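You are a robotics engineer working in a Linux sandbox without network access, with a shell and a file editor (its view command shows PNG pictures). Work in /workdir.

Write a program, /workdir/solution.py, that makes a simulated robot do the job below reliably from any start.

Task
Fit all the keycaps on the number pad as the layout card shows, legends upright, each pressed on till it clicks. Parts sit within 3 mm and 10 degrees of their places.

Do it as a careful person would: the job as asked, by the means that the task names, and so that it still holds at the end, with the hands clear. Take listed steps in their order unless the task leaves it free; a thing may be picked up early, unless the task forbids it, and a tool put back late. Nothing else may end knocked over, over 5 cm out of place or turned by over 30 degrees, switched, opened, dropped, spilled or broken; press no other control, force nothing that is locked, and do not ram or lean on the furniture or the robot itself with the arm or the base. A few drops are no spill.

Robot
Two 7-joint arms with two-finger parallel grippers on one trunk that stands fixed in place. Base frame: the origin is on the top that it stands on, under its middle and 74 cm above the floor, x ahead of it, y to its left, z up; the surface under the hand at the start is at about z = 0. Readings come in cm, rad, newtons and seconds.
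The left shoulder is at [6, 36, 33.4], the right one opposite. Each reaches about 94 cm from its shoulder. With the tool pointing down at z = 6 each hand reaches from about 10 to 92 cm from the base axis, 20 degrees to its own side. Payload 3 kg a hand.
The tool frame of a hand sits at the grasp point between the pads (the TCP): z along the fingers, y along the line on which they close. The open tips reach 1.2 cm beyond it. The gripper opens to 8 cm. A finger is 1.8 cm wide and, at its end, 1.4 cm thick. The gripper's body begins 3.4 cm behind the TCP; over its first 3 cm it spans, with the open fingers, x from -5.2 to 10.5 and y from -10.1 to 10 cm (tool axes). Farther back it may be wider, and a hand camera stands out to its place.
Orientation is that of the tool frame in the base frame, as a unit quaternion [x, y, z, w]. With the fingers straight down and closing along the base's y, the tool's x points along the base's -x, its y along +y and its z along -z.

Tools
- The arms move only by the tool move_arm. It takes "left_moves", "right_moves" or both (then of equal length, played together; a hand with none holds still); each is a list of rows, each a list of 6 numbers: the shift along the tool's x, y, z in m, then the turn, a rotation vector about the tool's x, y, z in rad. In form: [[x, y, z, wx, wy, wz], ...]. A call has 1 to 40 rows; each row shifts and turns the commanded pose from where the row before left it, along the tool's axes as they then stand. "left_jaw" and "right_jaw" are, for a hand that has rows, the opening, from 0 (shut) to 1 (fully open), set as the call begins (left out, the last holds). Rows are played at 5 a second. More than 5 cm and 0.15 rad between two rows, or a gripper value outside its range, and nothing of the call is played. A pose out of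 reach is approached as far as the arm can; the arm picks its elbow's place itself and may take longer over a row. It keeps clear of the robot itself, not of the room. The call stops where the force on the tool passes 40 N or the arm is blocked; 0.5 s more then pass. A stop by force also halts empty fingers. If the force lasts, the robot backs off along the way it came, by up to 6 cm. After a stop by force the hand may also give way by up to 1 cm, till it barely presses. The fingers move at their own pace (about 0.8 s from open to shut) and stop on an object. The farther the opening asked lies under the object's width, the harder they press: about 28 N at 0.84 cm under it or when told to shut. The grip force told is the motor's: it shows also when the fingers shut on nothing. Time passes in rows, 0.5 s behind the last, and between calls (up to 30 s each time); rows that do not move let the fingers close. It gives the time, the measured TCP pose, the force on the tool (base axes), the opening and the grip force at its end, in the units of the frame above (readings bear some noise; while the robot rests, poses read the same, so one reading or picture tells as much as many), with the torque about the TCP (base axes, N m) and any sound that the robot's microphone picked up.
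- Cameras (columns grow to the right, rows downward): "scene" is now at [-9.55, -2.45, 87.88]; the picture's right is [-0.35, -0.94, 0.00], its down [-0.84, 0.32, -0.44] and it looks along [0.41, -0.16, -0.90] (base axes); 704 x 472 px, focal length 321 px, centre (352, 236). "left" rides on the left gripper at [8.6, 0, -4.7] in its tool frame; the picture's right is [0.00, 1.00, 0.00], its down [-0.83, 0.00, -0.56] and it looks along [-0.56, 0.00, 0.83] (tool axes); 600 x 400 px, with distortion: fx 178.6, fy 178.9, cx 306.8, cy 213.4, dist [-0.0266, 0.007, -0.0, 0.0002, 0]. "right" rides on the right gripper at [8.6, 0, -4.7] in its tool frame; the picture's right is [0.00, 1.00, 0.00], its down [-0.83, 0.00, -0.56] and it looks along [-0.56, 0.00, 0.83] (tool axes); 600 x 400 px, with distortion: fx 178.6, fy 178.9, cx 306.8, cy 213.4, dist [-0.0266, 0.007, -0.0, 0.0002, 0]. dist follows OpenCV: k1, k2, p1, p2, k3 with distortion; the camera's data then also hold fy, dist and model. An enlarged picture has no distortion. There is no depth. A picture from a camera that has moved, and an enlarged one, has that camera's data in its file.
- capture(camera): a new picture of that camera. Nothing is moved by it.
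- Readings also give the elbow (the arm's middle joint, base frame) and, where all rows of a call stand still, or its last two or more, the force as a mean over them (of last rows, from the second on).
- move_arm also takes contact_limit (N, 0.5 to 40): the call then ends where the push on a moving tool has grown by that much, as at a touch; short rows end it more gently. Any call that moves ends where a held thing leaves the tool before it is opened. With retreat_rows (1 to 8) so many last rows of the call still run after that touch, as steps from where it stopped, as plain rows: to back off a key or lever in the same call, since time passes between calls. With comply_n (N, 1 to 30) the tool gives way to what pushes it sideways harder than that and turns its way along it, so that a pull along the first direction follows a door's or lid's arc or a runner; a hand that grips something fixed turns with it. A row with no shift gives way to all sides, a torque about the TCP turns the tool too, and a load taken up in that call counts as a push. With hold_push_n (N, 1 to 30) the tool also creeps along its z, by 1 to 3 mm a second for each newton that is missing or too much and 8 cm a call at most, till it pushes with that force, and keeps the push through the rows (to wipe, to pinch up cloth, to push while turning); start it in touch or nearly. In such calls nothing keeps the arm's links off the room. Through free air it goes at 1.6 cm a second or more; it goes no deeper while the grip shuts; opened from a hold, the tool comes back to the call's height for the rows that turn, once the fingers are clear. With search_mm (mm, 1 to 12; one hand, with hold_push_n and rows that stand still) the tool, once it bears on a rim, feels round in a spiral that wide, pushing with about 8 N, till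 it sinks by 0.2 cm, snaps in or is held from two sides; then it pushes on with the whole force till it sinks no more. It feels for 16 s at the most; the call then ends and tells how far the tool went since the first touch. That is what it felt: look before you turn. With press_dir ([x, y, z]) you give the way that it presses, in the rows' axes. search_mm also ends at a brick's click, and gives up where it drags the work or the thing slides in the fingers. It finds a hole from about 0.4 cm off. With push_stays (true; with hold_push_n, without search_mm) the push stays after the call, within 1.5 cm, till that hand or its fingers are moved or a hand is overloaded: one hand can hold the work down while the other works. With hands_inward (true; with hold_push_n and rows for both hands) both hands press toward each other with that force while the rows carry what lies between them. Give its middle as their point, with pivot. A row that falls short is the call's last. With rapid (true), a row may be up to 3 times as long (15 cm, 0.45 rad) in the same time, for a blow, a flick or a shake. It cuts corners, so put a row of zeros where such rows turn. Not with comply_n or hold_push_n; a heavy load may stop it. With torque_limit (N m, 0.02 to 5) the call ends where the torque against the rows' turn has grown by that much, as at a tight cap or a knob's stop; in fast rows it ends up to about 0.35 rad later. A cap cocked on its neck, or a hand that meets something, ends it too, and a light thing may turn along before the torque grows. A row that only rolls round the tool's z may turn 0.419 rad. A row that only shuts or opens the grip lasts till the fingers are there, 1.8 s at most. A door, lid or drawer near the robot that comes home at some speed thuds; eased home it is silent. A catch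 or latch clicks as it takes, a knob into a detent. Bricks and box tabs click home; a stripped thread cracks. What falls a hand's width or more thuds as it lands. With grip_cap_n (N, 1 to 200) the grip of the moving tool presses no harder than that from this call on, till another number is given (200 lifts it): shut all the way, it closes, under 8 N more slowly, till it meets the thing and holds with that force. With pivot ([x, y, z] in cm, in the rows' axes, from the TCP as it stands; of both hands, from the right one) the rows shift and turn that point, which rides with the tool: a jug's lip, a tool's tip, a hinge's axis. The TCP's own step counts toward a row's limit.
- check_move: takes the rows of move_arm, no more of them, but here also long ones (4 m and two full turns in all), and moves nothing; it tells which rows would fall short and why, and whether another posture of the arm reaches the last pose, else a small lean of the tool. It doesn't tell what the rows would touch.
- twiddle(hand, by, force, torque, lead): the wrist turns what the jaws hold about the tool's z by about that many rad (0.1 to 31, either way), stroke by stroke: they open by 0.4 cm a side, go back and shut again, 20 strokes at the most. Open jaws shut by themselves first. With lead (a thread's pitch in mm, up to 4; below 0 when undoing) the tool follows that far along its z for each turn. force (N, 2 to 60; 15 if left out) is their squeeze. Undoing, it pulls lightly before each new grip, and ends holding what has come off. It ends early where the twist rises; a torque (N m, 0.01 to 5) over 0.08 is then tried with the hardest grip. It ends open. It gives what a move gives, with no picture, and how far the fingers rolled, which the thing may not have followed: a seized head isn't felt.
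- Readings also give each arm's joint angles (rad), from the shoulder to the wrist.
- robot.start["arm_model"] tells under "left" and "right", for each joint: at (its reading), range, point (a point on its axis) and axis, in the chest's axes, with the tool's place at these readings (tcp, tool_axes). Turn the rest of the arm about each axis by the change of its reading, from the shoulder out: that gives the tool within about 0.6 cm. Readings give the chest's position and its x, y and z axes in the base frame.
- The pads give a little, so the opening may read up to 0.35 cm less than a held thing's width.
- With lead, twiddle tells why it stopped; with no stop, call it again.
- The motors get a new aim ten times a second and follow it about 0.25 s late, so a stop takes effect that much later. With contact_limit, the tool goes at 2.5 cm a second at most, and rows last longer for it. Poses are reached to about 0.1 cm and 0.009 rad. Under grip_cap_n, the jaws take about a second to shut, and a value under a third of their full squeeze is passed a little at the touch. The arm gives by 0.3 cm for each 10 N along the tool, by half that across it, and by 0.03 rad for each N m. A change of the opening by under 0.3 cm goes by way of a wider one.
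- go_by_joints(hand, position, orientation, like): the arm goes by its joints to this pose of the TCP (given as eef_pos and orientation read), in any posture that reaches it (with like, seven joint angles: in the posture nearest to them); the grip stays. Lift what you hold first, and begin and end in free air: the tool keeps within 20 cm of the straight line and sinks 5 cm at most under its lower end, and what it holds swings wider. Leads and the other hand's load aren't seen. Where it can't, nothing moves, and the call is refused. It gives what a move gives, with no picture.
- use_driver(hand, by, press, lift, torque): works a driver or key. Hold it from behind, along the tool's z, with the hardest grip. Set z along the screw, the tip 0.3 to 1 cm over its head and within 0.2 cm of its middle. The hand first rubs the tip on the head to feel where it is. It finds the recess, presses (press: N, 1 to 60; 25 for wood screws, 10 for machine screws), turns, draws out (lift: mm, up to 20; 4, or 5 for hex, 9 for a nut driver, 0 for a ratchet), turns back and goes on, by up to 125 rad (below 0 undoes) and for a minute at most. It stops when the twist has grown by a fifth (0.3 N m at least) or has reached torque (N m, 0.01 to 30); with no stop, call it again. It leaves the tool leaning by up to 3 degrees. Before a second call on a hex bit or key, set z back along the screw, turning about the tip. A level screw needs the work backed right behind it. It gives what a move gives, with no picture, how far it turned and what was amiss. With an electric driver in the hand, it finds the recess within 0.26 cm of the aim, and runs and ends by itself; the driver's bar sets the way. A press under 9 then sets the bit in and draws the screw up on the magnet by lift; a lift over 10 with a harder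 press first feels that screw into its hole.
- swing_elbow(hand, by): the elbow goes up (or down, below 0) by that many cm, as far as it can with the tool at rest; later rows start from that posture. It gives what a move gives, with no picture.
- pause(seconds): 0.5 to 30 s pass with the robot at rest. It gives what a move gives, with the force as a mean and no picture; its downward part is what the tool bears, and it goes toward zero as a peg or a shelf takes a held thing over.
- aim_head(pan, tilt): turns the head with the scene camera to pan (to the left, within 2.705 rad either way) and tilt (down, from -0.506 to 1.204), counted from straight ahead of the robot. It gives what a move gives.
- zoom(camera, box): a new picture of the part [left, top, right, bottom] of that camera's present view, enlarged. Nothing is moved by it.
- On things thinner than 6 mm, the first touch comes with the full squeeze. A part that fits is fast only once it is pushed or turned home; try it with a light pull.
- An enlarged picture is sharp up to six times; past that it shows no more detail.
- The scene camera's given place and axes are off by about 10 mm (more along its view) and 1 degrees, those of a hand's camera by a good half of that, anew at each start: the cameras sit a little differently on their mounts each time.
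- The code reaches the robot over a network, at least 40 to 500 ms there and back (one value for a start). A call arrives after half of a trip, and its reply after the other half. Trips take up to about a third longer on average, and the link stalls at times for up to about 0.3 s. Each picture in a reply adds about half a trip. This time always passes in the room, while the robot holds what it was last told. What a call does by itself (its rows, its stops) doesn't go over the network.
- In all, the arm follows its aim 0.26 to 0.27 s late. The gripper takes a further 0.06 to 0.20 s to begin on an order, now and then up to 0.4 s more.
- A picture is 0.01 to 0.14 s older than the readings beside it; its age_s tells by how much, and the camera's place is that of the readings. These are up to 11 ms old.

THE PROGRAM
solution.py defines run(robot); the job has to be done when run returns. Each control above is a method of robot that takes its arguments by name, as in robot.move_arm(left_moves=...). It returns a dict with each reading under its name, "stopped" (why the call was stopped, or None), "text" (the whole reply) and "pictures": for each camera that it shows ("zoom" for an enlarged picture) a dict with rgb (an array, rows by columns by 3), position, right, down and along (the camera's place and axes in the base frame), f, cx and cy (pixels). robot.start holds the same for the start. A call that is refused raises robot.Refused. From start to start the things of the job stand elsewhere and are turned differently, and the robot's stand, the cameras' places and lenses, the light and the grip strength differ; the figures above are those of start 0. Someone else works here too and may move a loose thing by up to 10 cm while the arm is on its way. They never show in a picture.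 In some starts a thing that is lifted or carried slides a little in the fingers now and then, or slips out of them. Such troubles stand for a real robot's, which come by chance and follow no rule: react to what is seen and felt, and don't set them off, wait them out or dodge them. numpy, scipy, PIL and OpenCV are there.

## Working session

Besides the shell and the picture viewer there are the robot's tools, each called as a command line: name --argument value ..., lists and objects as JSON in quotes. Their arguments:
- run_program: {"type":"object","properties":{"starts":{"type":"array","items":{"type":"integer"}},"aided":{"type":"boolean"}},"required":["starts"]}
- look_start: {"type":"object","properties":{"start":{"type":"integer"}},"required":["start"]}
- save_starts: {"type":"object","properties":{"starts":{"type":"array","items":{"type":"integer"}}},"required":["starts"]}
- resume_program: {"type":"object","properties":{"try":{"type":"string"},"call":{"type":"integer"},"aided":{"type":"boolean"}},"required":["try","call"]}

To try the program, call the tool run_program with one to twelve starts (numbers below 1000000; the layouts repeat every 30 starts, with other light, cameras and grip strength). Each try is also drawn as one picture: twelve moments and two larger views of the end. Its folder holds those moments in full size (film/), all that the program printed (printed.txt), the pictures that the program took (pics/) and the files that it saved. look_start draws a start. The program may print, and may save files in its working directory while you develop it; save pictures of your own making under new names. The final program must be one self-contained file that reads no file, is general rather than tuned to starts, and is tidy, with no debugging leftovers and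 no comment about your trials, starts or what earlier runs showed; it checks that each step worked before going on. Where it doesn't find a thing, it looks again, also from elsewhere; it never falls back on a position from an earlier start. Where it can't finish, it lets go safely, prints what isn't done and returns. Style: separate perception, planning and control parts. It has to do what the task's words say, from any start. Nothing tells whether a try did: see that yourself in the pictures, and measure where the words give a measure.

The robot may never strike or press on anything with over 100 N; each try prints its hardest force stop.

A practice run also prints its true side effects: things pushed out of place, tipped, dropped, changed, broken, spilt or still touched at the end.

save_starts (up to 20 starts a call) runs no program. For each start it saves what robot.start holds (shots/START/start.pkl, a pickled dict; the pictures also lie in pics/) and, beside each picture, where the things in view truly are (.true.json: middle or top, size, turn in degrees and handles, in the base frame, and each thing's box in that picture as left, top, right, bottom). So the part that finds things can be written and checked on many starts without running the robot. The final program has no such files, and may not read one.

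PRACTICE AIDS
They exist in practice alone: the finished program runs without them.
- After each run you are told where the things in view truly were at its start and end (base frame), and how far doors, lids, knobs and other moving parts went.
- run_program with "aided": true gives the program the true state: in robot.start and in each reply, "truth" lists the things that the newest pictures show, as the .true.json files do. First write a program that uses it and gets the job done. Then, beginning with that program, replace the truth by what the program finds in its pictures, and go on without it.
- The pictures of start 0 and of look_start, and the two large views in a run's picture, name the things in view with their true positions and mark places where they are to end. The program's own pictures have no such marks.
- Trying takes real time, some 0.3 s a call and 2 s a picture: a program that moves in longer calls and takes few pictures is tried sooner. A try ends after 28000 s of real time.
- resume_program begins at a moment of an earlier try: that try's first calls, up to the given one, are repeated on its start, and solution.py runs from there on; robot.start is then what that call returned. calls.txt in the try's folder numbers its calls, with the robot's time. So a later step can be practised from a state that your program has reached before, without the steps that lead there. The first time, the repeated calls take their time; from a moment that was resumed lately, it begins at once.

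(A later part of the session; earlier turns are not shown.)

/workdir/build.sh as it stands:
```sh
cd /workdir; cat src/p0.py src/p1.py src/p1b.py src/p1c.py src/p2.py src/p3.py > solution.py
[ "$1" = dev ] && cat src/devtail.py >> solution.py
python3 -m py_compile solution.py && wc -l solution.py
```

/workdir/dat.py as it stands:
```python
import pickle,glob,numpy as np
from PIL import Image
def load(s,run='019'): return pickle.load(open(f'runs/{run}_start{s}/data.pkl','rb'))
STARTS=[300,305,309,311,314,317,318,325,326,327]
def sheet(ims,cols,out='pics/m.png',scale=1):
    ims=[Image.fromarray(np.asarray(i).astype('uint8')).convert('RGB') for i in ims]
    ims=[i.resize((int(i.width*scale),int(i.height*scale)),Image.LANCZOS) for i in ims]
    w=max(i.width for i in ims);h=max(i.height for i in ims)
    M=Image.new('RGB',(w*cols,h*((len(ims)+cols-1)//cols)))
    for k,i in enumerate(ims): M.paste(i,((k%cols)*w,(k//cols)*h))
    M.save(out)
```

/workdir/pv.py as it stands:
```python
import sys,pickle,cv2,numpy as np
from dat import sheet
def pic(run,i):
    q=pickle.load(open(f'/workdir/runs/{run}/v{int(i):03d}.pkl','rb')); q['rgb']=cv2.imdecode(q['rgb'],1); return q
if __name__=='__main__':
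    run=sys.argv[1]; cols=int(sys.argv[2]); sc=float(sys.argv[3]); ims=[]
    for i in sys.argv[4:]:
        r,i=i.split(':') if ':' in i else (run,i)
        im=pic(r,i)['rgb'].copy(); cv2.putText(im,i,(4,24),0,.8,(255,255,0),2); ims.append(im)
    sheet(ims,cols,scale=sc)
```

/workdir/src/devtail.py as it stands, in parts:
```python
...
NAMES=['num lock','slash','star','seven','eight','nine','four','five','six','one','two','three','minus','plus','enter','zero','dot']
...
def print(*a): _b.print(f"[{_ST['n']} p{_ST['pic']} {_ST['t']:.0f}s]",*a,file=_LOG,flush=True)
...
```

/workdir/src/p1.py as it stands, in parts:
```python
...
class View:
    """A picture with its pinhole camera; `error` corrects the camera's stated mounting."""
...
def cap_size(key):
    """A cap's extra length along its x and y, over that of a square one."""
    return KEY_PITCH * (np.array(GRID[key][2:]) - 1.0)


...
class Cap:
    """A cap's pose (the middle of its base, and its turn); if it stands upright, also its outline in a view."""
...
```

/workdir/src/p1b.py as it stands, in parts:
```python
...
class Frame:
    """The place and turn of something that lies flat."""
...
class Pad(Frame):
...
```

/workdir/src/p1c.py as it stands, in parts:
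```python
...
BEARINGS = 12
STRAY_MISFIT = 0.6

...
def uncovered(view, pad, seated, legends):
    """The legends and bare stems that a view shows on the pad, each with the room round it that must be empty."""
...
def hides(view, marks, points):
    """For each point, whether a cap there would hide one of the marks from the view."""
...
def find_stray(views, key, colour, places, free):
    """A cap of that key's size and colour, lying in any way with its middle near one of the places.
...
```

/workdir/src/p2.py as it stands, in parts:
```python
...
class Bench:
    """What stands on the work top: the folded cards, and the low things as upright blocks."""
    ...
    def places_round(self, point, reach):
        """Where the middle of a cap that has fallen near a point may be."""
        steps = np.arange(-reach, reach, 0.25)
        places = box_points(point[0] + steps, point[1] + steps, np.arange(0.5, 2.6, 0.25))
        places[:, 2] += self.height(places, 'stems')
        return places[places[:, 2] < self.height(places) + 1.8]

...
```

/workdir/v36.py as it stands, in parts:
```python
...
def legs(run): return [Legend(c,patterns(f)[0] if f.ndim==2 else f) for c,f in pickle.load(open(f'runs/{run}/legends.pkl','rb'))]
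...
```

```bash
cd /workdir; sed -n 380,760p src/p3.py; cat src/devtail.py
```

```text
            return
        for bearing in range(0, 360, 90):
            eyes = [spin(bearing + aside).apply([7.5, 0, 15]) for aside in (0, 30, -30)]
            if self.go_to_any(arm, looking_poses(self.bench, arm.side, point, eyes, arm.pose)[:4]):
                views.append(arm.look(point, reach + 2))
                if self.spot_upright(views[-1]):
                    return
        while len(views) > 1 and self.missing:
            stray = self.recognise(views, point, reach)
            if stray is None:
                return
            self.measured[stray.key] = stray

    def spot_upright(self, view):
        """Note the missing caps that stand upright beside the pad in a view; gives whether there were any."""
        upright = [self.on_floor(cap) for cap in find_caps([view], self.legends, self.missing).values()
                   if self.bench.height(cap.points).max() < 1.5]
        self.measured.update({cap.key: cap for cap in upright})
        return bool(upright)

    def recognise(self, views, point, reach):
        """The missing cap that fits the views best, if any does; of like caps, that with the nearest stem."""
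        bench, kinds, finds = self.bench, {}, []
        marks = [(view, uncovered(view, self.pad, self.seated, self.legends)) for view in views]

        def free(points):
            return bench.free(points) & ~np.any([hides(view, seen, points) for view, seen in marks], 0)

        for key in self.missing:
            kinds.setdefault((self.legends[key].colour, *cap_size(key)), []).append(key)
        for (colour, *_), keys in kinds.items():
            cap, misfit = find_stray(views, keys[0], colour, bench.places_round(point, reach), free)
            if misfit < STRAY_MISFIT:
                key = min(keys, key=lambda key: np.linalg.norm(self.pad.cap(key).middle - cap.middle))
                finds.append((misfit, replace(cap, key=key)))
        return min(finds, key=lambda find: find[0])[1] if finds else None

    def on_floor(self, cap):
        """An upright cap fitted anew, at the level of what it stands on."""
        return fit_cap(replace(cap, position=np.r_[cap.position[:2], self.bench.floor(cap.position)]))[0]

    def sight(self, arm, cap):
        """The exact pose of an upright cap, from close above it."""
        key = cap.key
        found = find_caps([arm.look(cap.middle, 3.5 + cap_size(key).sum() / 2)], self.legends, [key]).get(key)
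        if found is None:
            self.forget(key)
            self.areas.insert(0, (key, cap.position))
            raise Setback('the cap is not where it was seen')
        found = self.on_floor(found)
        if key in self.glimpsed:
            self.scene_map.learn(self.glimpsed.pop(key).position, found.position)
        self.measured[key] = found
        if np.linalg.norm(found.position - cap.position) > 2 or abs(wrap(found.yaw - cap.yaw)) > 10:
            raise Setback('the cap has been moved')
        return found

    # ---- handling a cap --------------------------------------------------------------

    def descend(self, arm, cap, grip, way):
        """Go to the cap and lower the open fingers round it; gives the cap as last seen."""
        self.attempts[cap.key] += 1
        arm.travel(way, opening=grip.opening)
        if grip.sights(arm.side, cap):
            cap = self.sight(arm, cap)
        take = grip.pose(arm.side, cap)
        if self.bench.shortfall(take, [grip.opening], cap.key, grip.slant) > 0.15:
            raise Setback('there is no room for the fingers')
        point = parts_at(take, grip.part)
        start = raised(take, cap.points[:, 2].max() + 0.7 - point[2], grip.slant)
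        arm.travel([start], 1.0)
        arm.settle(grip.part, parts_at(start, grip.part), 0.12, 0.3, 3)
        self.forget(cap.key)
        self.note(cap.key, parts_at(take, grip.part * [1, 0.5, 1]))
        self.pressed.discard(cap.key)
        if arm.lower(arm.at(grip.part)[2] - point[2], 5, 0.2, grip.slant) and arm.at(grip.part)[2] > point[2] + 0.15:
            arm.move([start], 1.0)
            raise Setback('a finger met something')
        arm.settle(grip.part, point, 0.15, 0.05, 4)
        return cap

    def pick(self, arm, cap, grip, way):
        """Go to the cap, grip it and lift it."""
        cap = self.descend(arm, cap, grip, way)
        arm.set_fingers(0)
        clear = raised(arm.pose, 1.2, grip.slant)
        if not grip.holds(arm.opening):
            arm.set_fingers(arm.opening + FINGER_PLAY)
            arm.move([clear], 1.0)
            raise Setback('the fingers did not close on the cap as planned')
        arm.held = in_hand(cap, arm.position, arm.turn)
        arm.travel([clear, carrying_pose(clear, arm.held)], 1.0)
        if arm.opening < EMPTY:
            raise Setback('the cap did not come along')

    def push(self, arm, cap, grip, way):
        """Go to the cap, and push it with one closing finger."""
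        self.descend(arm, cap, grip, way)
        arm.set_fingers(grip.width + 0.3)
        arm.move([raised(arm.pose, 1.5, grip.slant)], 0.4)

    def release(self, arm):
        """Open the fingers a little, and draw them up clear of the cap."""
        arm.set_fingers(arm.opening + FINGER_PLAY)
        self.note(arm.held.key, arm.cap.middle)
        arm.held = None
        arm.move([raised(arm.pose, 0.7)], 0.2)
        arm.travel([drawn_back(raised(arm.pose, 2), 0)], 1.5)

    def put_down(self, arm, skip=0):
        """Set the held cap on a free spot, passing over so many of the best."""
        for pose in laying_poses(self.bench, arm.side, arm.held, arm.opening, arm.pose)[skip:skip + 12]:
            way = self.find_route(arm, carrying_pose(pose, arm.held), [pose])
            if way:
                arm.travel(way, 3.0)
                arm.travel([raised(pose, 1.0)], 1.0)
                arm.lower(arm.position[2] - pose[2] + 0.05, 3)
                self.release(arm)
                return
        raise Setback('there is no place to put the cap down')

    def over_stem(self, arm, grip, level):
        """The hand's pose that holds the cap over its stem, with its base at a level."""
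        cap = self.pad.cap(arm.held.key, level)
        return for_arm(arm.side, pose_at(cap.position, cap.yaw + grip.twist, grip.pitch, arm.held.position))

    def hover(self, arm, grip):
        """Bring the held cap over its stem, and make sure of the hold, the pad and the stem."""
        key = arm.held.key
        for _ in range(4):
            if not self.go_to_any(arm, [hover_pose(self.over_stem(arm, grip, RESTING_LEVEL), key)], step=3):
                raise Setback('there is no way to the pad')
            if arm.opening < grip.width - 0.12:
                raise Setback('the cap has slid in the fingers')
            stem = self.pad.place(KEY_XY[key], STEM_LEVEL)
            pad, seen = track_pad(arm.look(stem, 5), self.pad, self.seated, self.legends, arm.in_the_way())
            if pad is None:
                self.look_over_pad(arm)
                continue
            self.pad = pad
            if key not in seen and self.missing:
                self.spots.append((None, stem))
                raise Setback('the stem is covered')
            if np.linalg.norm(pad.place(KEY_XY[key], STEM_LEVEL) - stem) < 0.4:
                return
        raise Setback('the pad does not lie still')

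    def lay_on_stem(self, arm, grip):
        base, above = arm.held.position, self.pad.cap(arm.held.key, SEATED_TOP + 0.25).position
        # The fingertips may push the seated neighbours down, but not to the end of their travel.
        level = max(RESTING_LEVEL - 0.02, PRESSED_TOP + 0.11 + arm.at(base)[2] - arm.at(PINCH)[2])
        arm.move([self.over_stem(arm, grip, above[2])], 0.7)
        for tries_left in (2, 1, 0):
            arm.settle(base, above, 0.05, 0.2, 6)
            if arm.lower(arm.at(base)[2] - level, 4) and arm.at(base)[2] > level + 0.2:
                self.spots.append((None, above))
                raise Setback('something lies in the way on the pad')
            if arm.settle(base, np.r_[above[:2], level], 0.07, 0.1, 3) or not tries_left:
                break
            above[2] = level + 0.5
            arm.move([raised(arm.pose, 0.5)], 0.3)
        self.release(arm)

    def press(self, arm, key):
        """From above a cap that lies on its stem, press it home with the shut fingers."""
        cap = self.pad.cap(key, RESTING_LEVEL)
        if not shows_cap(arm.look(cap.middle, 3.5), cap, self.legends):
            raise Setback('the cap does not lie right on its stem')
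        start = cap.place([0, 0, CAP_HEIGHT + 0.4])
        arm.set_fingers(0)
        arm.move([pose_at(start, arm.pose[3], PITCH, PRESS)], 1.0)
        arm.settle(PRESS, start, 0.12, 0.2, 3)
        arm.clicked = False
        for force in (5, 7, 9):
            arm.lower(arm.at(PRESS)[2] - PRESSED_TOP + 0.35, force, 0.06)
            level = arm.at(PRESS)[2]
            if arm.clicked or level > PRESSED_TOP + 0.27:
                break
        arm.move([raised(arm.pose, 0.8)], 0.2)
        arm.travel([drawn_back(raised(arm.pose, 1.5), 0)], 1.5)
        if not arm.clicked and level > PRESSED_TOP + 0.06:
            raise Setback('the cap did not go home')
        self.seated.add(key)

    def let_go(self, arm):
        """Get rid of a held cap: on a free spot, or else gently on what lies below."""
        with suppress(*TROUBLES):
            arm.move([carrying_pose(arm.pose, arm.held)], 1.0, still=4)
        for skip in (0, 6, 18):
            with suppress(*TROUBLES):
                if arm.held and arm.opening > EMPTY:
                    if skip:
                        self.enter(arm)
                    self.put_down(arm, skip)
        if arm.held and arm.opening > EMPTY:
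            arm.lower(arm.cap.points[:, 2].min(), 3, 0.3)
        if arm.held:
            self.areas.insert(0, (arm.held.key, arm.cap.position * [1, 1, 0]))
            arm.held = None
            arm.set_fingers(arm.opening + FINGER_PLAY)

    # ---- the steps; each gives whether the arm had a way to do it --------------------

    def seat(self, arm, cap, grip):
        take, put = grip.pose(arm.side, cap), grip.pose(arm.side, self.pad.cap(cap.key))
        above = raised(take, CLEAR_LEVEL)
        onward = next(routes(self.bench, above, hover_pose(put, cap.key)), None)
        way = onward and self.find_route(arm, grip.outlook(take), [take, above, *onward, raised(put, -0.5)])
        if way:
            self.pick(arm, cap, grip, way)
            self.hover(arm, grip)
            self.lay_on_stem(arm, grip)
            self.press(arm, cap.key)
        return bool(way)

    def fetch(self, arm, cap, grip):
        take = grip.pose(arm.side, cap)
        clear = raised(take, 1.2, grip.slant)
        way = self.find_route(arm, grip.outlook(take), [clear, take, clear, lifted(clear, CLEAR_LEVEL - 1)])
        if way and grip.pushes:
            self.push(arm, cap, grip, way)
        elif way:
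            self.pick(arm, cap, grip, way)
            self.put_down(arm)
        if way:
            self.enter(arm)
        return bool(way)

    def finish(self, arm, cap, pose):
        if not self.go_to_any(arm, [pose], opening=2.2):
            return False
        self.pressed.add(cap.key)
        self.forget(cap.key)
        self.note(cap.key, cap.middle)
        self.press(arm, cap.key)
        return True

    # ---- the order of work -----------------------------------------------------------

    def options(self):
        """What can be done next, the most pressing first: (step, arm, cap, its argument, the hand's pose)."""
        bench = self.bench
        caps = [cap for key, cap in bench.caps.items() if self.attempts[key] < ATTEMPTS]
        on_pad = [cap for cap in caps if bench.height(cap.points, cap.key).max() > 1.5 and not cap.sighting]
        resting = [cap for cap in on_pad if cap.key not in self.pressed
                   and np.linalg.norm(cap.middle - self.pad.cap(cap.key, RESTING_LEVEL).middle) < 0.35]

        def ranked(step, caps, ways):
            options = [(cost + 2.5 * arm.parked, step, arm, cap, way) for cap in caps for arm in self.arms
                       for cost, way in ways(bench, arm.side, cap)]
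            return [option[1:] for option in cheapest_first(options)]

        yield from ranked(self.finish, resting, pressing_poses)
        for cap in on_pad:
            yield from ranked(self.fetch, [cap], fetching_grips)
        yield from ranked(self.seat, [cap for cap in caps if cap.sighting], seating_grips)
        for cap in sorted(caps, key=lambda cap: np.linalg.norm(cap.middle - CENTRE)):
            if cap.key in self.measured:
                yield from ranked(self.fetch, [cap], fetching_grips)

    def untried(self, arm, cap, pose):
        return not any(side == arm.side and (abs(pose - other) < share * np.array([1, 1, 0.3, 7, 3])).all()
                       for side, other, share in self.tried[cap.key])

    def step(self):
        """Do the next thing; gives whether there was any."""
        wanted = self.missing and self.missing | {None}
        self.areas, self.spots = ([lead for lead in leads if lead[0] in wanted] for leads in (self.areas, self.spots))
        if self.spots:
            self.inspect(self.spots.pop(0)[1])
            return True
        if self.areas:
            self.scan(*self.areas.pop(0))
            return True
        for step, arm, cap, way in self.options():
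            pose = way.pose(arm.side, cap) if isinstance(way, Grip) else way
            if self.untried(arm, cap, pose):
                if arm.parked:
                    self.enter(arm)
                    return True
                self.tried[cap.key].append((arm.side, pose, 1.0))
                if step(arm, cap, way):
                    return True
                self.tried[cap.key][-1] = arm.side, pose, 0.15
        for key in list(self.glimpsed)[:1]:
            self.note(key, self.bench.caps[key].middle)
            self.forget(key)
        return bool(self.spots)

    def recover(self):
        """After a setback: empty the working hand, and bring its arm into a fresh posture."""
        for arm in self.arms:
            if not arm.parked:
                with suppress(*TROUBLES):
                    if arm.held:
                        self.let_go(arm)
                    arm.rise(8, 1.0)
                    self.enter(arm)

    def take_stock(self):
        """Find everything anew."""
        self.survey(0)
        self.look_over_pad(self.arm_over(self.pad.place([0, 0], STEM_LEVEL), 16))
        self.spots.append((None, self.pad.place([0, 0], STEM_LEVEL)))

    def work(self):
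        """Go on step by step, as long as there is anything to do."""
        setbacks = 0
        for _ in range(400):
            done = len(self.seated)
            try:
                if setbacks >= PATIENCE:
                    setbacks = 0
                    self.take_stock()
                if not self.step():
                    return
            except TROUBLES:
                setbacks += 1
                self.recover()
            if len(self.seated) > done:
                setbacks = 0

    def prepare(self):
        for arm in self.arms:
            arm.rise(38)
        for arm in sorted(self.arms, key=lambda arm: -arm.position[1] * OUTWARD[arm.side]):
            arm.swing(STATIONS[1:])
            arm.parked = True
        self.read_card()
        for pan in (0, 0.2, -0.2):
            with suppress(*TROUBLES):
                seen = self.survey(pan).place([0, 0], 0)
                for arm in self.arms:
                    self.calibrate(arm)
                if np.linalg.norm(seen - self.pad.place([0, 0], 0)) < 4:
                    self.scene_map.learn(seen, self.pad.place([0, 0], 0))
                    return
        raise Setback('the hand cameras could not be set against the pad')

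    def do(self):
        self.prepare()
        self.work()
        for _ in range(3):
            if len(self.seated) < len(KEYS):
                with suppress(*TROUBLES):
                    self.take_stock()
                self.tried, self.attempts = {key: [] for key in KEYS}, dict.fromkeys(KEYS, 0)
                self.work()
        self.seated &= set(self.look_over_pad(self.arm_over(self.pad.place([0, 0], STEM_LEVEL), 16)))

    def clear_away(self):
        for arm in self.arms:
            with suppress(*TROUBLES):
                if arm.held:
                    self.let_go(arm)
                arm.rise(38)


def run(robot):
    job = Job(robot)
    try:
        job.do()
    except (*TROUBLES, robot.Refused) as trouble:
        print(f'Stopped: {trouble}.')
    job.clear_away()
    left = [f'row {GRID[key][1] + 1}, column {GRID[key][0] + 1}' for key in KEYS if key not in job.seated]
    print('Not done: the caps in ' + '; '.join(left) if left else 'All the caps are fitted.')

# ---- development harness
import time as _time, pickle as _pickle, traceback as _tb, builtins as _b
NAMES=['num lock','slash','star','seven','eight','nine','four','five','six','one','two','three','minus','plus','enter','zero','dot']
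_LOG=open('log.txt','w'); _TR={}; _ST={'n':0,'t':0,'pic':0,'chk':0}; _EV=[]
np.set_printoptions(legacy='1.25'); _T0=_time.time()
def print(*a): _b.print(f"[{_ST['n']} p{_ST['pic']} {_ST['t']:.0f}s]",*a,file=_LOG,flush=True)
def _ev(s): _EV.append(s); print('!!',s)
class _Proxy:
    def __init__(s,r): s._r=r; s.start=r.start; s.Refused=r.Refused; s._f=open('replies.txt','w')
    def __getattr__(s,n):
        def f(**k):
            if _time.time()-_T0>3000: raise TimeoutError('dev time cap')
            if n=='go_by_joints' and _ST.get('L',{}).get(k['hand']+'_eef_pos',[0,0,40])[2]<25: _ev('low swing '+str(_ST['L'][k['hand']+'_eef_pos']))
            try: L=getattr(s._r,n)(**k)
            except s._r.Refused as e: _ev(f'REFUSED {n} {str(e)[:150]}'); raise
            _ST['n']+=1; _ST['t']=L.get('t',_ST['t']); _ST['L']=L if 'left_eef_pos' in L else _ST.get('L',{})
            for t in L.get('truth',[]) if L.get('pictures') else []: _TR[t['name']]=t
            for p in L.get('pictures',{}).values():
                _ST['pic']+=1; q=dict(p); q['rgb']=cv2.imencode('.png',p['rgb'])[1]; q['n']=_ST['n']; q['truth']=L.get('truth')
                _pickle.dump(q,open(f"v{_ST['pic']:03d}.pkl",'wb'))
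            s._f.write(f"--- {_ST['n']} {n} {({a:(b if 'moves' not in a else len(b)) for a,b in k.items()})}\n{L['text'][:900]}\n"); s._f.flush()
            if L.get('stopped') and 'as was asked' not in L['stopped']: _ev('STOP '+L['stopped'][:90])
            if 'heard' in L['text'] and 'snap' not in L['text']: _ev('HEARD '+str([l for l in L['text'].splitlines() if 'heard' in l]))
            return L
        return f
def _truth(k): return _TR.get(NAMES[k]+' keycap')
def _wrap(owner,name,after=None,before=None):
    o=getattr(owner,name) if owner else globals()[name]
    def f(*a,**k):
        if before: before(*a)
        r=o(*a,**k)
        if after: after(r,*a)
        return r
    f.__name__=name
    if owner: setattr(owner,name,f)
    else: globals()[name]=f
def _r(x,n=2): return np.round(np.asarray(x,float),n).tolist()
def _err(c):
    t=_truth(c.key); return t and ('err',_r(c.middle-t['centre']),round(wrap(c.yaw-t['yaw']),1),'tilt',t.get('tilt'))
def _tilt(c): return round(np.degrees(np.arccos(np.clip(c.turn.apply([0,0,1])[2],-1,1))))
def _sb(s,m): Exception.__init__(s,m); _ev('setback: '+m[:100])
Setback.__init__=_sb
for _n in('seat','fetch','finish'):
    _wrap(Job,_n,lambda r,*a:r or print('  refused'),lambda j,arm,c,g,_n=_n:print(_n,arm.side,NAMES[c.key],_r(c.middle,1),round(c.yaw),'tilt',_tilt(c),(g.twist,g.pitch,round(g.width,2),round(g.level,2),_r(g.part[:2]),g.slant,'push'*int(g.pushes)) if isinstance(g,Grip) else _r(g)))
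_wrap(Job,'sight',lambda c,*a:print('  sight',_r(c.position),round(c.yaw,1),_err(c)))
_wrap(Job,'pick',lambda r,j,arm,*a:print('  held',_r(arm.held.position),'opening',arm.opening))
_wrap(Job,'release',None,lambda j,arm:print('  release',_r(arm.cap.position),'tilt',_tilt(arm.cap),'off',_r(arm.cap.position-j.pad.cap(arm.held.key).position),'opening',arm.opening))
_wrap(Job,'scan',lambda r,j,k,p:print('  spots',_r([s[1] for s in j.spots],1)),lambda j,k,p:print('scan',_r(p,1),[NAMES[k] for k in j.missing]))
_wrap(Job,'inspect',lambda r,j,p:print('  still missing',[NAMES[k] for k in j.missing]),lambda j,p:print('inspect',_r(p,1),[NAMES[k] for k in j.missing]))
_wrap(Job,'survey',lambda r,j,p:print('survey',r,len(j.glimpsed),'trays',len(j.trays),'boards',len(j.boards),'tents',_r(j.tents,1),'areas',_r([a[1] for a in j.areas],1)))
_wrap(Job,'look_over_pad',lambda r,j,a:print('  pad',j.pad,len(r)))
_wrap(Job,'enter',None,lambda j,a:print('  enter',a.side))
_wrap(None,'calibrate',lambda r,s,p:print('calibrated',len(s),_r(r[0],3),round(r[2],4),r[1]))
_wrap(None,'track_pad',lambda r,v,p,*a:print('  track',r[0] and _r([r[0].x-p.x,r[0].y-p.y,r[0].yaw-p.yaw]),len(r[1])))
def _shown(r,v,c,l):
    s,p=read_legend(v,c,l[c.key],margin=12); print('  shows',r,round(s,2),_r(p-c.position),_err(c))
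_wrap(None,'shows_cap',_shown)
def _low(r,arm,by,force,*a): print('    lower',force,r,'pinch',_r(arm.at(PINCH)[2]),'F',_ST['L'].get(arm.side+'_wrist_force'),'click' if 'snap' in _ST['L']['text'] else '')
_wrap(Arm,'lower',_low)
def _stray(r,views,key,colour,places,free):
    c,m=r; print('  stray',NAMES[key],len(views),len(places),round(m,3),c and (_r(c.middle),'tilt',_tilt(c),_err(c)))
_wrap(None,'find_stray',_stray)
def _dump(j,views,point,reach):
    _pickle.dump(dict(pic=_ST['pic'],n=len(views),point=point,reach=reach,err=[np.r_[a.camera_error] for a in j.arms if not a.parked][0],missing=j.missing,seated=j.seated,pad=(j.pad.x,j.pad.y,j.pad.yaw),trays=[(t.x,t.y,t.yaw) for t in j.trays],caps={k:(c.position,c.turn.as_quat()) for k,c in j.bench.caps.items()},truth=dict(_TR)),open(f"rec{_ST['pic']:03d}.pkl",'wb'))
_wrap(Job,'recognise',None,_dump)
_wrap(Job,'read_card',lambda r,j:_pickle.dump([(l.colour,l.pattern) for l in j.legends],open('legends.pkl','wb')))
def _guard(name):
    o=getattr(Job,name)
    def f(*a):
        try: return o(*a)
        except (ValueError,cv2.error): _ev('EXC '+name); print(_tb.format_exc()); raise
    setattr(Job,name,f)
for _n in('step','survey','calibrate','let_go','take_stock','read_card'): _guard(_n)
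_run=run
def run(robot):
    t0=_time.time()
    try: _run(_Proxy(robot))
    except Exception: print(_tb.format_exc()); _b.print(_tb.format_exc()[-600:])
    print('real',round(_time.time()-t0)); _b.print(len(_EV),'events;',''.join(open('log.txt').readlines()[-2:])[-300:])
```

```bash
cd /workdir; cat dev.py; echo ----; cat v13.py; echo ----; cat v36.py; echo; ls runs/*/rec*.pkl | wc -l; ls runs/*/rec*.pkl | tr '\n' ' '; nproc
```

```text
from dat import *
exec(''.join(open(f'src/{n}.py').read() for n in('p0','p1','p1b','p1c','p2','p3')))
NAMES=['num lock','slash','star','seven','eight','nine','four','five','six','one','two','three','minus','plus','enter','zero','dot']
----
from dev import *
exec(open('src/p2.py').read())
import lay
for BACKV in(-5.2,-3.2):
  HAND[HAND[:,0]<-3.3,0]=np.where(HAND[HAND[:,0]<-3.3,2]>-11,BACKV,HAND[HAND[:,0]<-3.3,0]); print('BACK',BACKV); n=0
  for s in range(30):
    T=lay.things(s); pad=T['number pad']; tp=np.array(pad['centre'])+spin(pad['yaw']).apply([0,-.4,0]); P=Pad(tp[0],tp[1],pad['yaw'])
    tents=[np.array([[54,33.],[54,75]])]
    for nme,c in T.items():
        if 'layout' in nme: tents.append(np.array([(c['centre']+spin(c['yaw']).apply([u,-9.65,0]))[:2] for u in(21,-21)]))
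    if len(tents)<2: print(s,'no card')
    for nme,c in T.items():
        if 'keycap' not in nme: continue
        k=NAMES.index(nme[:-7]); p=np.array(c['centre'])+[0,0,.25]; ex=cap_size(k); best=-9; bp=-9
        for q in range(4):
            if (ex[0] and q%2) or (ex[1] and not q%2): continue
            a=pose_at(p,c['yaw']+90*q); b=pose_at(P.place(KEY_XY[k],3.2),P.yaw+90*q)
            bp=max(bp,clearance(a,tents))
            for side in SHOULDERS:
                if min(np.linalg.norm(x[:2]-SHOULDERS[side]) for x in(a,b))<27: continue
                if min(wrist_yaw(side,x,x[3])[1] for x in(a,b))<12: continue
                best=max(best,min(clearance(a,tents),clearance(b,tents)))
        n+=1
        if best<1.5: print(s,nme,c['centre'],c['yaw'],'direct',round(best,1),'pick',round(bp,1))
  print(n)
----
from dev import *
from pv import pic
import glob,re,os
# collect (run, pic, key, Cap, View) for press pictures
def legs(run): return [Legend(c,patterns(f)[0] if f.ndim==2 else f) for c,f in pickle.load(open(f'runs/{run}/legends.pkl','rb'))]
def cases(run):
    L=open(f'runs/{run}/log.txt').read().replace('np.float64','').splitlines(); errs=[]; out=[]
    leg=legs(run)
    for l in L:
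        m=re.search(r'calibrated \d+ (\[.*?\])',l)
        if m: errs.append(np.array(eval(m[1])))
        m=re.search(r'\] (seat|finish|fetch) (\w+) (\w+)',l)
        if m: side=m[2]; k=[n.split()[0] for n in NAMES].index(m[3])
        m=re.search(r'p(\d+) \d+s\]   (shows|sight) ',l)
        if m:
            q=pic(run,m[1]); t=[t for t in q['truth'] or [] if t['name']==NAMES[k]+' keycap']
            if t: out.append((run,m[2],int(m[1]),k,q,errs[side=='right'],t[0],leg))
    return out
if __name__=='__main__':
    ims=[]
    for run,ps in (('039_start3012',(67,)),('039_start3004',(53,)),('039_start3002',(57,)),('039_start3005',None),('039_start3003',None)):
        for _,kind,p,k,q,e,t,leg in cases(run):
            if kind=='shows' and (p in ps if ps else k in(5,12)):
                v=View(q,e); c=Cap(k,np.array(t['centre'])-[0,0,.6],spin(t['yaw']))
                s,pos=read_legend(v,c,leg[k],14); c.position=pos
                f=v.sample(v.grey,c.place(face_grid(k,0)))
                n=lambda a:cv2.resize(np.uint8(255*(a-a.min())/np.ptp(a)),(180,180),interpolation=cv2.INTER_NEAREST)
                im=np.dstack([np.vstack([n(f),n(leg[k].face)])]*3); cv2.putText(im,f'{s:.2f}',(4,175),0,.6,(255,255,0),2); ims.append(im)
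    sheet(ims,7,scale=1)

196
runs/026_start0/rec041.pkl runs/026_start0/rec047.pkl runs/026_start0/rec082.pkl runs/026_start0/rec120.pkl runs/026_start0/rec125.pkl runs/026_start0/rec183.pkl runs/026_start0/rec249.pkl runs/026_start0/rec303.pkl runs/026_start0/rec357.pkl runs/026_start1/rec059.pkl runs/026_start1/rec109.pkl runs/026_start1/rec114.pkl runs/026_start1/rec119.pkl runs/026_start1/rec124.pkl runs/026_start1/rec129.pkl runs/026_start1/rec134.pkl runs/026_start1/rec139.pkl runs/026_start1/rec144.pkl runs/026_start1/rec149.pkl runs/026_start1/rec154.pkl runs/026_start1/rec159.pkl runs/026_start1/rec164.pkl runs/026_start1/rec169.pkl runs/026_start1/rec191.pkl runs/026_start17/rec043.pkl runs/026_start17/rec051.pkl runs/026_start17/rec077.pkl runs/026_start17/rec093.pkl runs/026_start17/rec161.pkl runs/026_start17/rec166.pkl runs/026_start17/rec171.pkl runs/026_start17/rec176.pkl runs/026_start17/rec181.pkl runs/026_start17/rec186.pkl runs/026_start17/rec191.pkl runs/026_start17/rec196.pkl runs/026_start17/rec201.pkl runs/026_start17/rec214.pkl runs/026_start17/rec224.pkl runs/026_start17/rec250.pkl runs/026_start17/rec308.pkl runs/026_start5/rec043.pkl runs/026_start5/rec137.pkl runs/026_start5/rec142.pkl runs/026_start5/rec147.pkl runs/026_start5/rec152.pkl runs/026_start5/rec157.pkl runs/026_start5/rec164.pkl runs/026_start5/rec182.pkl runs/026_start5/rec187.pkl runs/026_start5/rec192.pkl runs/026_start5/rec197.pkl runs/026_start5/rec202.pkl runs/026_start5/rec229.pkl runs/026_start5/rec254.pkl runs/026_start5/rec259.pkl runs/026_start5/rec266.pkl runs/026_start5/rec271.pkl runs/026_start5/rec276.pkl runs/026_start5/rec281.pkl runs/026_start5/rec291.pkl runs/026_start5/rec298.pkl runs/026_start5/rec305.pkl runs/026_start5/rec310.pkl runs/026_start5/rec315.pkl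 runs/026_start5/rec336.pkl runs/026_start5/rec363.pkl runs/026_start5/rec368.pkl runs/026_start5/rec373.pkl runs/026_start5/rec378.pkl runs/026_start5/rec383.pkl runs/026_start5/rec388.pkl runs/026_start5/rec398.pkl runs/026_start5/rec405.pkl runs/026_start5/rec412.pkl runs/026_start5/rec417.pkl runs/026_start5/rec422.pkl runs/026_start5/rec443.pkl runs/026_start5/rec468.pkl runs/026_start5/rec475.pkl runs/026_start5/rec480.pkl runs/026_start5/rec492.pkl runs/026_start5/rec497.pkl runs/026_start5/rec502.pkl runs/026_start5/rec507.pkl runs/026_start5/rec512.pkl runs/026_start5/rec517.pkl runs/026_start5/rec522.pkl runs/026_start5/rec527.pkl runs/026_start9/rec050.pkl runs/026_start9/rec120.pkl runs/026_start9/rec128.pkl runs/026_start9/rec142.pkl runs/026_start9/rec152.pkl runs/026_start9/rec157.pkl runs/026_start9/rec162.pkl runs/026_start9/rec177.pkl runs/026_start9/rec180.pkl runs/026_start9/rec185.pkl runs/026_start9/rec190.pkl runs/026_start9/rec202.pkl runs/026_start9/rec206.pkl runs/026_start9/rec210.pkl runs/026_start9/rec215.pkl runs/026_start9/rec251.pkl runs/026_start9/rec257.pkl runs/026_start9/rec263.pkl runs/026_start9/rec268.pkl runs/026_start9/rec278.pkl runs/026_start9/rec289.pkl runs/026_start9/rec297.pkl runs/026_start9/rec307.pkl runs/026_start9/rec312.pkl runs/026_start9/rec344.pkl runs/026_start9/rec350.pkl runs/026_start9/rec356.pkl runs/026_start9/rec361.pkl runs/026_start9/rec371.pkl runs/026_start9/rec379.pkl runs/026_start9/rec393.pkl runs/026_start9/rec406.pkl runs/026_start9/rec411.pkl runs/026_start9/rec439.pkl runs/026_start9/rec445.pkl runs/026_start9/rec451.pkl runs/026_start9/rec456.pkl runs/026_start9/rec466.pkl runs/026_start9/rec477.pkl runs/026_start9/rec485.pkl runs/026_start9/rec495.pkl runs/026_start9/rec500.pkl runs/030_start0/rec047.pkl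 runs/030_start0/rec064.pkl runs/030_start0/rec072.pkl runs/030_start0/rec080.pkl runs/030_start0/rec088.pkl runs/030_start0/rec096.pkl runs/030_start0/rec104.pkl runs/030_start0/rec112.pkl runs/030_start14/rec043.pkl runs/030_start14/rec049.pkl runs/030_start14/rec081.pkl runs/030_start14/rec101.pkl runs/030_start17/rec073.pkl runs/030_start17/rec085.pkl runs/030_start17/rec091.pkl runs/030_start17/rec097.pkl runs/030_start24/rec059.pkl runs/030_start9/rec048.pkl runs/030_start9/rec053.pkl runs/030_start9/rec070.pkl runs/030_start9/rec088.pkl runs/030_start9/rec094.pkl runs/030_start9/rec106.pkl runs/030_start9/rec148.pkl runs/030_start9/rec156.pkl runs/030_start9/rec161.pkl runs/030_start9/rec166.pkl runs/030_start9/rec171.pkl runs/030_start9/rec176.pkl runs/030_start9/rec181.pkl runs/030_start9/rec186.pkl runs/030_start9/rec191.pkl runs/030_start9/rec196.pkl runs/030_start9/rec201.pkl runs/030_start9/rec206.pkl runs/030_start9/rec211.pkl runs/030_start9/rec230.pkl runs/030_start9/rec236.pkl runs/030_start9/rec242.pkl runs/030_start9/rec248.pkl runs/030_start9/rec253.pkl runs/037_start14/rec046.pkl runs/038_start20/rec040.pkl runs/039_start3002/rec062.pkl runs/039_start3004/rec058.pkl runs/039_start3004/rec064.pkl runs/039_start3011/rec075.pkl runs/039_start3011/rec114.pkl runs/039_start3011/rec135.pkl runs/039_start3012/rec035.pkl runs/039_start3012/rec040.pkl runs/039_start3012/rec046.pkl runs/039_start3012/rec051.pkl runs/039_start3012/rec072.pkl runs/039_start3012/rec137.pkl runs/039_start3012/rec142.pkl runs/039_start3012/rec147.pkl runs/039_start3012/rec152.pkl runs/039_start3012/rec157.pkl runs/039_start3012/rec176.pkl runs/039_start3012/rec205.pkl runs/039_start3012/rec210.pkl runs/039_start3012/rec215.pkl runs/039_start3012/rec234.pkl runs/039_start3012/rec247.pkl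 2
```

```bash
cd /workdir; sh build.sh dev; grep -n "stray\|inspect\|fetch" runs/039_start3012/log.txt | head -60
```

```text
1990 solution.py
8:[81 p30 115s] inspect [7.3, -2.3, 0.7] ['six']
9:[96 p35 128s]   stray six 5 1536 0.642 ([7.2, -2.39, 0.47], 'tilt', 5, ('err', [0.0, 0.01, -0.13], 179.3, 'tilt', 0))
11:[96 p35 128s] inspect [27.4, -6.5, 2.3] ['six']
12:[111 p40 146s]   stray six 5 20962 inf None
16:[114 p41 151s] inspect [26.8, 30.0, 0.7] ['six']
17:[129 p46 169s]   stray six 5 1536 inf None
19:[129 p46 169s] inspect [26.7, 26.5, 0.7] ['six']
20:[144 p51 185s]   stray six 5 1536 inf None
70:[261 p67 394s] inspect [31.2, -9.4, 3.0] ['six', 'minus']
71:[276 p72 407s]   stray six 5 20360 0.646 ([25.28, -7.51, 3.27], 'tilt', 31, ('err', [18.08, -5.11, 2.67], -12.4, 'tilt', 0))
72:[276 p72 407s]   stray minus 5 20360 0.428 ([31.25, -9.36, 2.89], 'tilt', 1, ('err', [0.05, 0.04, -0.11], 89.4, 'tilt', 0))
73:[276 p72 407s]   stray six 5 20262 0.634 ([25.29, -7.48, 3.3], 'tilt', 34, ('err', [18.09, -5.08, 2.7], -98.0, 'tilt', 0))
142:[477 p94 756s] inspect [25.0, -38.5, 0.8] ['six', 'four']
144:[480 p95 760s] fetch left four [25.1, -38.5, 0.6] -121 tilt 0 (345, -14, 2.15, -0.1, [0.71, 0.0], 0, '')
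151:[498 p96 800s] inspect [15.9, -0.1, 0.6] ['six', 'four']
162:[526 p100 843s] inspect [44.6, -1.8, 0.8] ['six', 'nine']
164:[529 p101 845s] fetch left nine [44.7, -1.7, 0.6] 83 tilt 0 (90, 40, 1.8, -0.1, [-0.75, 0.0], 0, '')
171:[548 p102 883s] inspect [16.2, -4.0, 0.6] ['six', 'nine']
182:[577 p106 928s] inspect [43.0, 7.7, 0.8] ['six', 'one']
184:[580 p107 933s] fetch left one [43.1, 7.8, 0.6] -104 tilt 0 (90, -14, 1.8, -0.1, [0.71, 0.0], 0, '')
191:[599 p108 972s] inspect [16.0, -0.1, 0.5] ['six', 'one']
202:[623 p112 1010s] inspect [13.5, 22.5, 0.8] ['six', 'enter']
204:[626 p113 1012s] fetch left enter [13.6, 22.4, 0.6] -94 tilt 0 (0, 51, 3.7, -0.2, [-0.9, 0.0], 0, '')
211:[644 p114 1051s] inspect [16.1, -4.0, 0.6] ['six', 'enter']
226:[702 p132 1132s] inspect [27.4, -6.5, 2.3] ['six']
227:[717 p137 1144s]   stray six 5 18988 0.548 ([25.75, -5.68, 3.29], 'tilt', 167, ('err', [18.55, -3.28, 2.69], -101.3, 'tilt', 0))
229:[717 p137 1144s] fetch left six [25.8, -5.7, 3.3] 93 tilt 167 (90, -28, 1.97, -0.1, [0.72, 0.0], 0, '')
233:[727 p137 1186s] inspect [25.8, -5.7, 3.2] ['six']
234:[742 p142 1198s]   stray six 5 18928 0.538 ([25.68, -4.94, 3.8], 'tilt', 175, ('err', [18.48, -2.54, 3.2], 74.9, 'tilt', 0))
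236:[742 p142 1198s] fetch left six [25.7, -4.9, 3.8] -91 tilt 175 (90, -28, 2.0, -0.1, [0.72, 0.0], 0, '')
240:[752 p142 1236s] inspect [25.7, -4.9, 3.7] ['six']
241:[767 p147 1247s]   stray six 5 18914 0.563 ([25.21, -5.41, 3.83], 'tilt', 177, ('err', [18.01, -3.01, 3.23], -105.9, 'tilt', 0))
243:[767 p147 1247s] fetch left six [25.2, -5.4, 3.8] 88 tilt 177 (90, -28, 2.0, -0.1, [0.72, 0.0], 0, '')
247:[781 p147 1290s] inspect [25.2, -5.4, 3.7] ['six']
248:[796 p152 1302s]   stray six 5 18914 0.568 ([25.36, -5.11, 3.45], 'tilt', 8, ('err', [18.16, -2.71, 2.85], -15.0, 'tilt', 0))
250:[796 p152 1302s] fetch left six [25.4, -5.1, 3.5] 179 tilt 8 (90, -14, 2.01, -0.1, [0.71, 0.0], 0, '')
254:[808 p152 1338s] inspect [25.4, -5.1, 3.4] ['six']
255:[823 p157 1350s]   stray six 5 18944 0.5 ([27.16, -5.1, 3.27], 'tilt', 171, ('err', [19.96, -2.7, 2.67], -103.5, 'tilt', 0))
257:[823 p157 1350s] fetch left six [27.2, -5.1, 3.3] 90 tilt 171 (270, -28, 1.99, -0.1, [0.72, 0.0], 0, '')
265:[859 p171 1414s] inspect [27.4, -6.1, 2.3] ['six']
266:[874 p176 1426s]   stray six 5 18942 0.542 ([25.53, -5.09, 3.26], 'tilt', 147, ('err', [18.33, -2.69, 2.66], 78.3, 'tilt', 0))
268:[874 p176 1426s] fetch left six [25.5, -5.1, 3.3] -88 tilt 147 (0, -28, 2.21, -0.1, [0.72, 0.0], 0, '')
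275:[887 p177 1464s] inspect [7.8, -2.8, 0.7] ['six']
277:[890 p178 1467s] fetch left six [7.1, -2.3, 0.6] -166 tilt 0 (0, -14, 1.8, -0.1, [0.71, 0.0], 0, '')
279:[891 p178 1467s] fetch left six [7.1, -2.3, 0.6] -166 tilt 0 (105, 32, 2.15, -0.2, [-0.9, -2.48], 0, 'push')
283:[900 p179 1489s] fetch left six [7.2, -2.3, 0.6] -166 tilt 0 (105, 36, 2.15, -0.2, [-0.9, -2.48], 0, 'push')
285:[901 p179 1489s] fetch left six [7.2, -2.3, 0.6] -166 tilt 0 (90, 28, 1.8, -0.1, [-0.72, 0.0], 0, '')
287:[902 p179 1489s] fetch left six [7.2, -2.3, 0.6] -166 tilt 0 (105, 41, 2.15, -0.2, [-0.9, -2.48], 0, 'push')
289:[903 p179 1489s] fetch left six [7.2, -2.3, 0.6] -166 tilt 0 (105, 43, 2.15, -0.2, [-0.9, -2.48], 0, 'push')
291:[904 p179 1489s] fetch left six [7.2, -2.3, 0.6] -166 tilt 0 (105, 45, 2.15, -0.2, [-0.9, -2.48], 0, 'push')
293:[905 p179 1489s] fetch left six [7.2, -2.3, 0.6] -166 tilt 0 (105, 47, 2.15, -0.2, [-0.9, -2.48], 0, 'push')
295:[906 p179 1489s] fetch left six [7.2, -2.3, 0.6] -166 tilt 0 (105, 49, 2.15, -0.2, [-0.9, -2.48], 0, 'push')
297:[907 p179 1489s] fetch left six [7.2, -2.3, 0.6] -166 tilt 0 (90, 40, 1.8, -0.1, [-0.75, 0.0], 0, '')
299:[908 p179 1489s] fetch left six [7.2, -2.3, 0.6] -166 tilt 0 (105, 51, 2.15, -0.2, [-0.9, -2.48], 0, 'push')
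301:[909 p179 1489s] fetch left six [7.2, -2.3, 0.6] -166 tilt 0 (105, 53, 2.15, -0.2, [-0.9, -2.48], 0, 'push')
303:[910 p179 1489s] fetch left six [7.2, -2.3, 0.6] -166 tilt 0 (105, 36, 2.15, -0.2, [-0.74, -2.48], 0, 'push')
305:[911 p179 1489s] fetch left six [7.2, -2.3, 0.6] -166 tilt 0 (105, 55, 2.15, -0.15, [-0.9, -2.48], 0, 'push')
307:[912 p179 1489s] fetch left six [7.2, -2.3, 0.6] -166 tilt 0 (345, -14, 2.15, -0.1, [0.71, 0.0], 0, '')
309:[913 p179 1489s] fetch left six [7.2, -2.3, 0.6] -166 tilt 0 (105, 41, 2.15, -0.2, [-0.75, -2.48], 0, 'push')
311:[914 p179 1489s] fetch left six [7.2, -2.3, 0.6] -166 tilt 0 (105, 15, 2.15, -0.1, [-0.71, 0.0], 0, '')
```

```bash
cd /workdir; cat > v39.py <<'EOF'
from v36 import *
import sys,time
def replay(f,use=True):
    run=f.split('/')[1]; R=pickle.load(open(f,'rb')); leg=legs(run)
    views=[View(pic(run,i),R['err']) for i in range(R['pic']-R['n']+1,R['pic']+1)]
    pad=Pad(*R['pad']); caps={k:Cap(k,p,Rotation.from_quat(q)) for k,(p,q) in R['caps'].items()}
    bench=Bench([], [Frame(*t) for t in R['trays']], [], pad, R['seated'], caps)
    marks=[(v,uncovered(v,pad,R['seated'],leg)) for v in views]
    def free(points): return bench.free(points)&~np.any([hides(v,s,points) for v,s in marks],0)
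    kinds={}
    for key in R['missing']: kinds.setdefault((leg[key].colour,*cap_size(key)),[]).append(key)
    out=[]
    for (colour,*_),keys in kinds.items():
        cap,m=find_stray(views,keys[0],colour,bench.places_round(R['point'],R['reach']),free if use else bench.free)
        T=[R['truth'].get(NAMES[k]+' keycap') for k in keys]; T=[t for t in T if t]
        near=[np.round(t['centre'],1).tolist() for t in T if np.abs(np.array(t['centre'])-R['point'])[:2].max()<R['reach']]
        d=min([np.linalg.norm(cap.middle-t['centre']) for t in T],default=-1) if cap else -1
        out.append(f"{NAMES[keys[0]]} m={m:.2f} d={d:.2f} near={near} {'FOUND' if m<STRAY_MISFIT else ''}")
    return f"{f[5:]} marks {[len(s) for v,s in marks]} | "+' ; '.join(out)
if __name__=='__main__':
    for f in sys.argv[1:]:
        t=time.time()
        try: print(replay(f),round(time.time()-t),flush=True)
        except Exception as e: print(f,'EXC',repr(e))
EOF
(timeout 550 python3 v39.py runs/039_start3012/rec{072,137,142,147,152,157,176,205,210,215,234}.pkl > /tmp/a.txt 2>&1 &
timeout 550 python3 v39.py runs/039_start300{2,4}/rec*.pkl runs/026_start0/rec{041,047,082,120,125}.pkl runs/026_start1/rec{059,109}.pkl runs/026_start17/rec{043,051,077,093}.pkl runs/030_start17/rec*.pkl runs/030_start14/rec*.pkl > /tmp/b.txt 2>&1; wait); cat /tmp/a.txt /tmp/b.txt
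```

```text
039_start3012/rec072.pkl marks [16, 16, 13, 16, 16] | six m=0.75 d=18.32 near=[]  12
039_start3012/rec137.pkl marks [17, 16, 17, 17, 16] | six m=0.71 d=17.12 near=[]  15
039_start3012/rec142.pkl marks [12, 14, 15, 11, 10] | six m=0.68 d=18.63 near=[]  12
039_start3012/rec147.pkl marks [14, 14, 14, 13, 11] | six m=0.66 d=17.26 near=[]  11
039_start3012/rec152.pkl marks [14, 14, 15, 11, 12] | six m=0.66 d=17.29 near=[]  9
039_start3012/rec157.pkl marks [12, 14, 13, 10, 11] | six m=0.61 d=18.55 near=[]  14
039_start3012/rec176.pkl marks [17, 16, 17, 17, 16] | six m=0.72 d=19.75 near=[]  14
039_start3012/rec205.pkl marks [17, 16, 17, 17, 16] | six m=0.70 d=17.29 near=[]  13
039_start3012/rec210.pkl marks [17, 17, 16, 16, 17] | six m=0.66 d=17.09 near=[]  12
039_start3012/rec215.pkl marks [16, 13, 9, 14, 16] | six m=0.72 d=18.92 near=[]  14
039_start3012/rec234.pkl marks [17, 16, 17, 17, 16] | six m=0.72 d=17.61 near=[]  14
039_start3002/rec062.pkl marks [14, 11, 9, 14, 14] | num lock m=0.50 d=0.19 near=[[31.2, 6.3, 3.0]] FOUND 12
039_start3004/rec058.pkl marks [15, 16, 16, 16, 16] | num lock m=0.47 d=0.17 near=[[31.2, 6.4, 3.0]] FOUND 13
039_start3004/rec064.pkl marks [15, 16, 16, 16, 16] | num lock m=0.44 d=0.13 near=[[31.2, 6.4, 3.0]] FOUND 11
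026_start0/rec041.pkl marks [16, 16, 16, 16, 16] | six m=0.45 d=0.17 near=[[18.6, -4.5, 3.3]] FOUND 10
026_start0/rec047.pkl marks [16, 16, 16, 16, 16] | six m=0.45 d=0.11 near=[[18.6, -4.5, 3.3]] FOUND 8
026_start0/rec082.pkl marks [0, 0, 0, 0, 0] | plus m=0.30 d=0.20 near=[[29.9, -3.9, 0.6]] FOUND 6
026_start0/rec120.pkl marks [0, 0, 0, 0, 0] | plus m=0.30 d=0.20 near=[[29.8, -3.8, 0.6]] FOUND 11
026_start0/rec125.pkl marks [0, 0, 0, 0, 0] | plus m=0.33 d=0.17 near=[[29.9, -4.0, 0.6]] FOUND 12
026_start1/rec059.pkl marks [0, 0, 0, 0, 0] | enter m=0.29 d=0.14 near=[[16.0, 0.0, 0.6]] FOUND 11
026_start1/rec109.pkl marks [1, 0, 3, 0, 1] | zero m=0.26 d=-1.00 near=[] FOUND 11
026_start17/rec043.pkl marks [16, 16, 16, 13, 16] | enter m=0.36 d=0.12 near=[[24.6, 1.1, 2.9]] FOUND 11
026_start17/rec051.pkl marks [0, 0, 1, 1, 1] | seven m=0.21 d=0.15 near=[[29.2, -5.4, 1.2]] FOUND 10
026_start17/rec077.pkl marks [0, 0, 0, 0, 0] | plus m=0.27 d=0.10 near=[[16.1, 1.1, 0.6]] FOUND 11
026_start17/rec093.pkl marks [0, 0, 0, 0, 0] | three m=0.27 d=0.13 near=[[34.4, 23.9, 1.0]] FOUND 10
030_start17/rec073.pkl marks [16, 16, 12, 16, 16] | minus m=0.32 d=0.13 near=[[31.2, 1.2, 2.9]] FOUND 10
030_start17/rec085.pkl marks [16, 11, 12, 16, 16] | four m=0.46 d=0.10 near=[[27.7, 6.6, 3.0]] FOUND 10
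030_start17/rec091.pkl marks [16, 15, 14, 16, 16] | four m=0.44 d=0.16 near=[[27.7, 5.9, 3.0]] FOUND 11
030_start17/rec097.pkl marks [16, 15, 14, 16, 16] | four m=0.34 d=0.11 near=[[27.4, 6.3, 3.0]] FOUND 10
030_start14/rec043.pkl marks [16, 11, 11, 16, 16] | seven m=0.47 d=0.09 near=[[29.6, 10.5, 2.8]] FOUND 10
030_start14/rec049.pkl marks [16, 16, 16, 15, 16] | seven m=0.54 d=0.15 near=[[29.8, 10.6, 2.8]] FOUND 10
030_start14/rec081.pkl marks [0, 0, 0, 0, 0] | three m=0.29 d=0.14 near=[[31.0, 38.6, 0.8]] FOUND 9
030_start14/rec101.pkl marks [0, 0, 0, 0, 0] | three m=0.23 d=0.07 near=[[27.9, -6.2, 1.2]] FOUND 9
```

```bash
cd /workdir; sed -i 's/^STRAY_MISFIT = 0.6$/STRAY_MISFIT = 0.58/' src/p1c.py; sed -i 's/_T0>3000/_T0>4500/' src/devtail.py; sh build.sh dev; cp -r src old/src_041
```

```text
1990 solution.py
```

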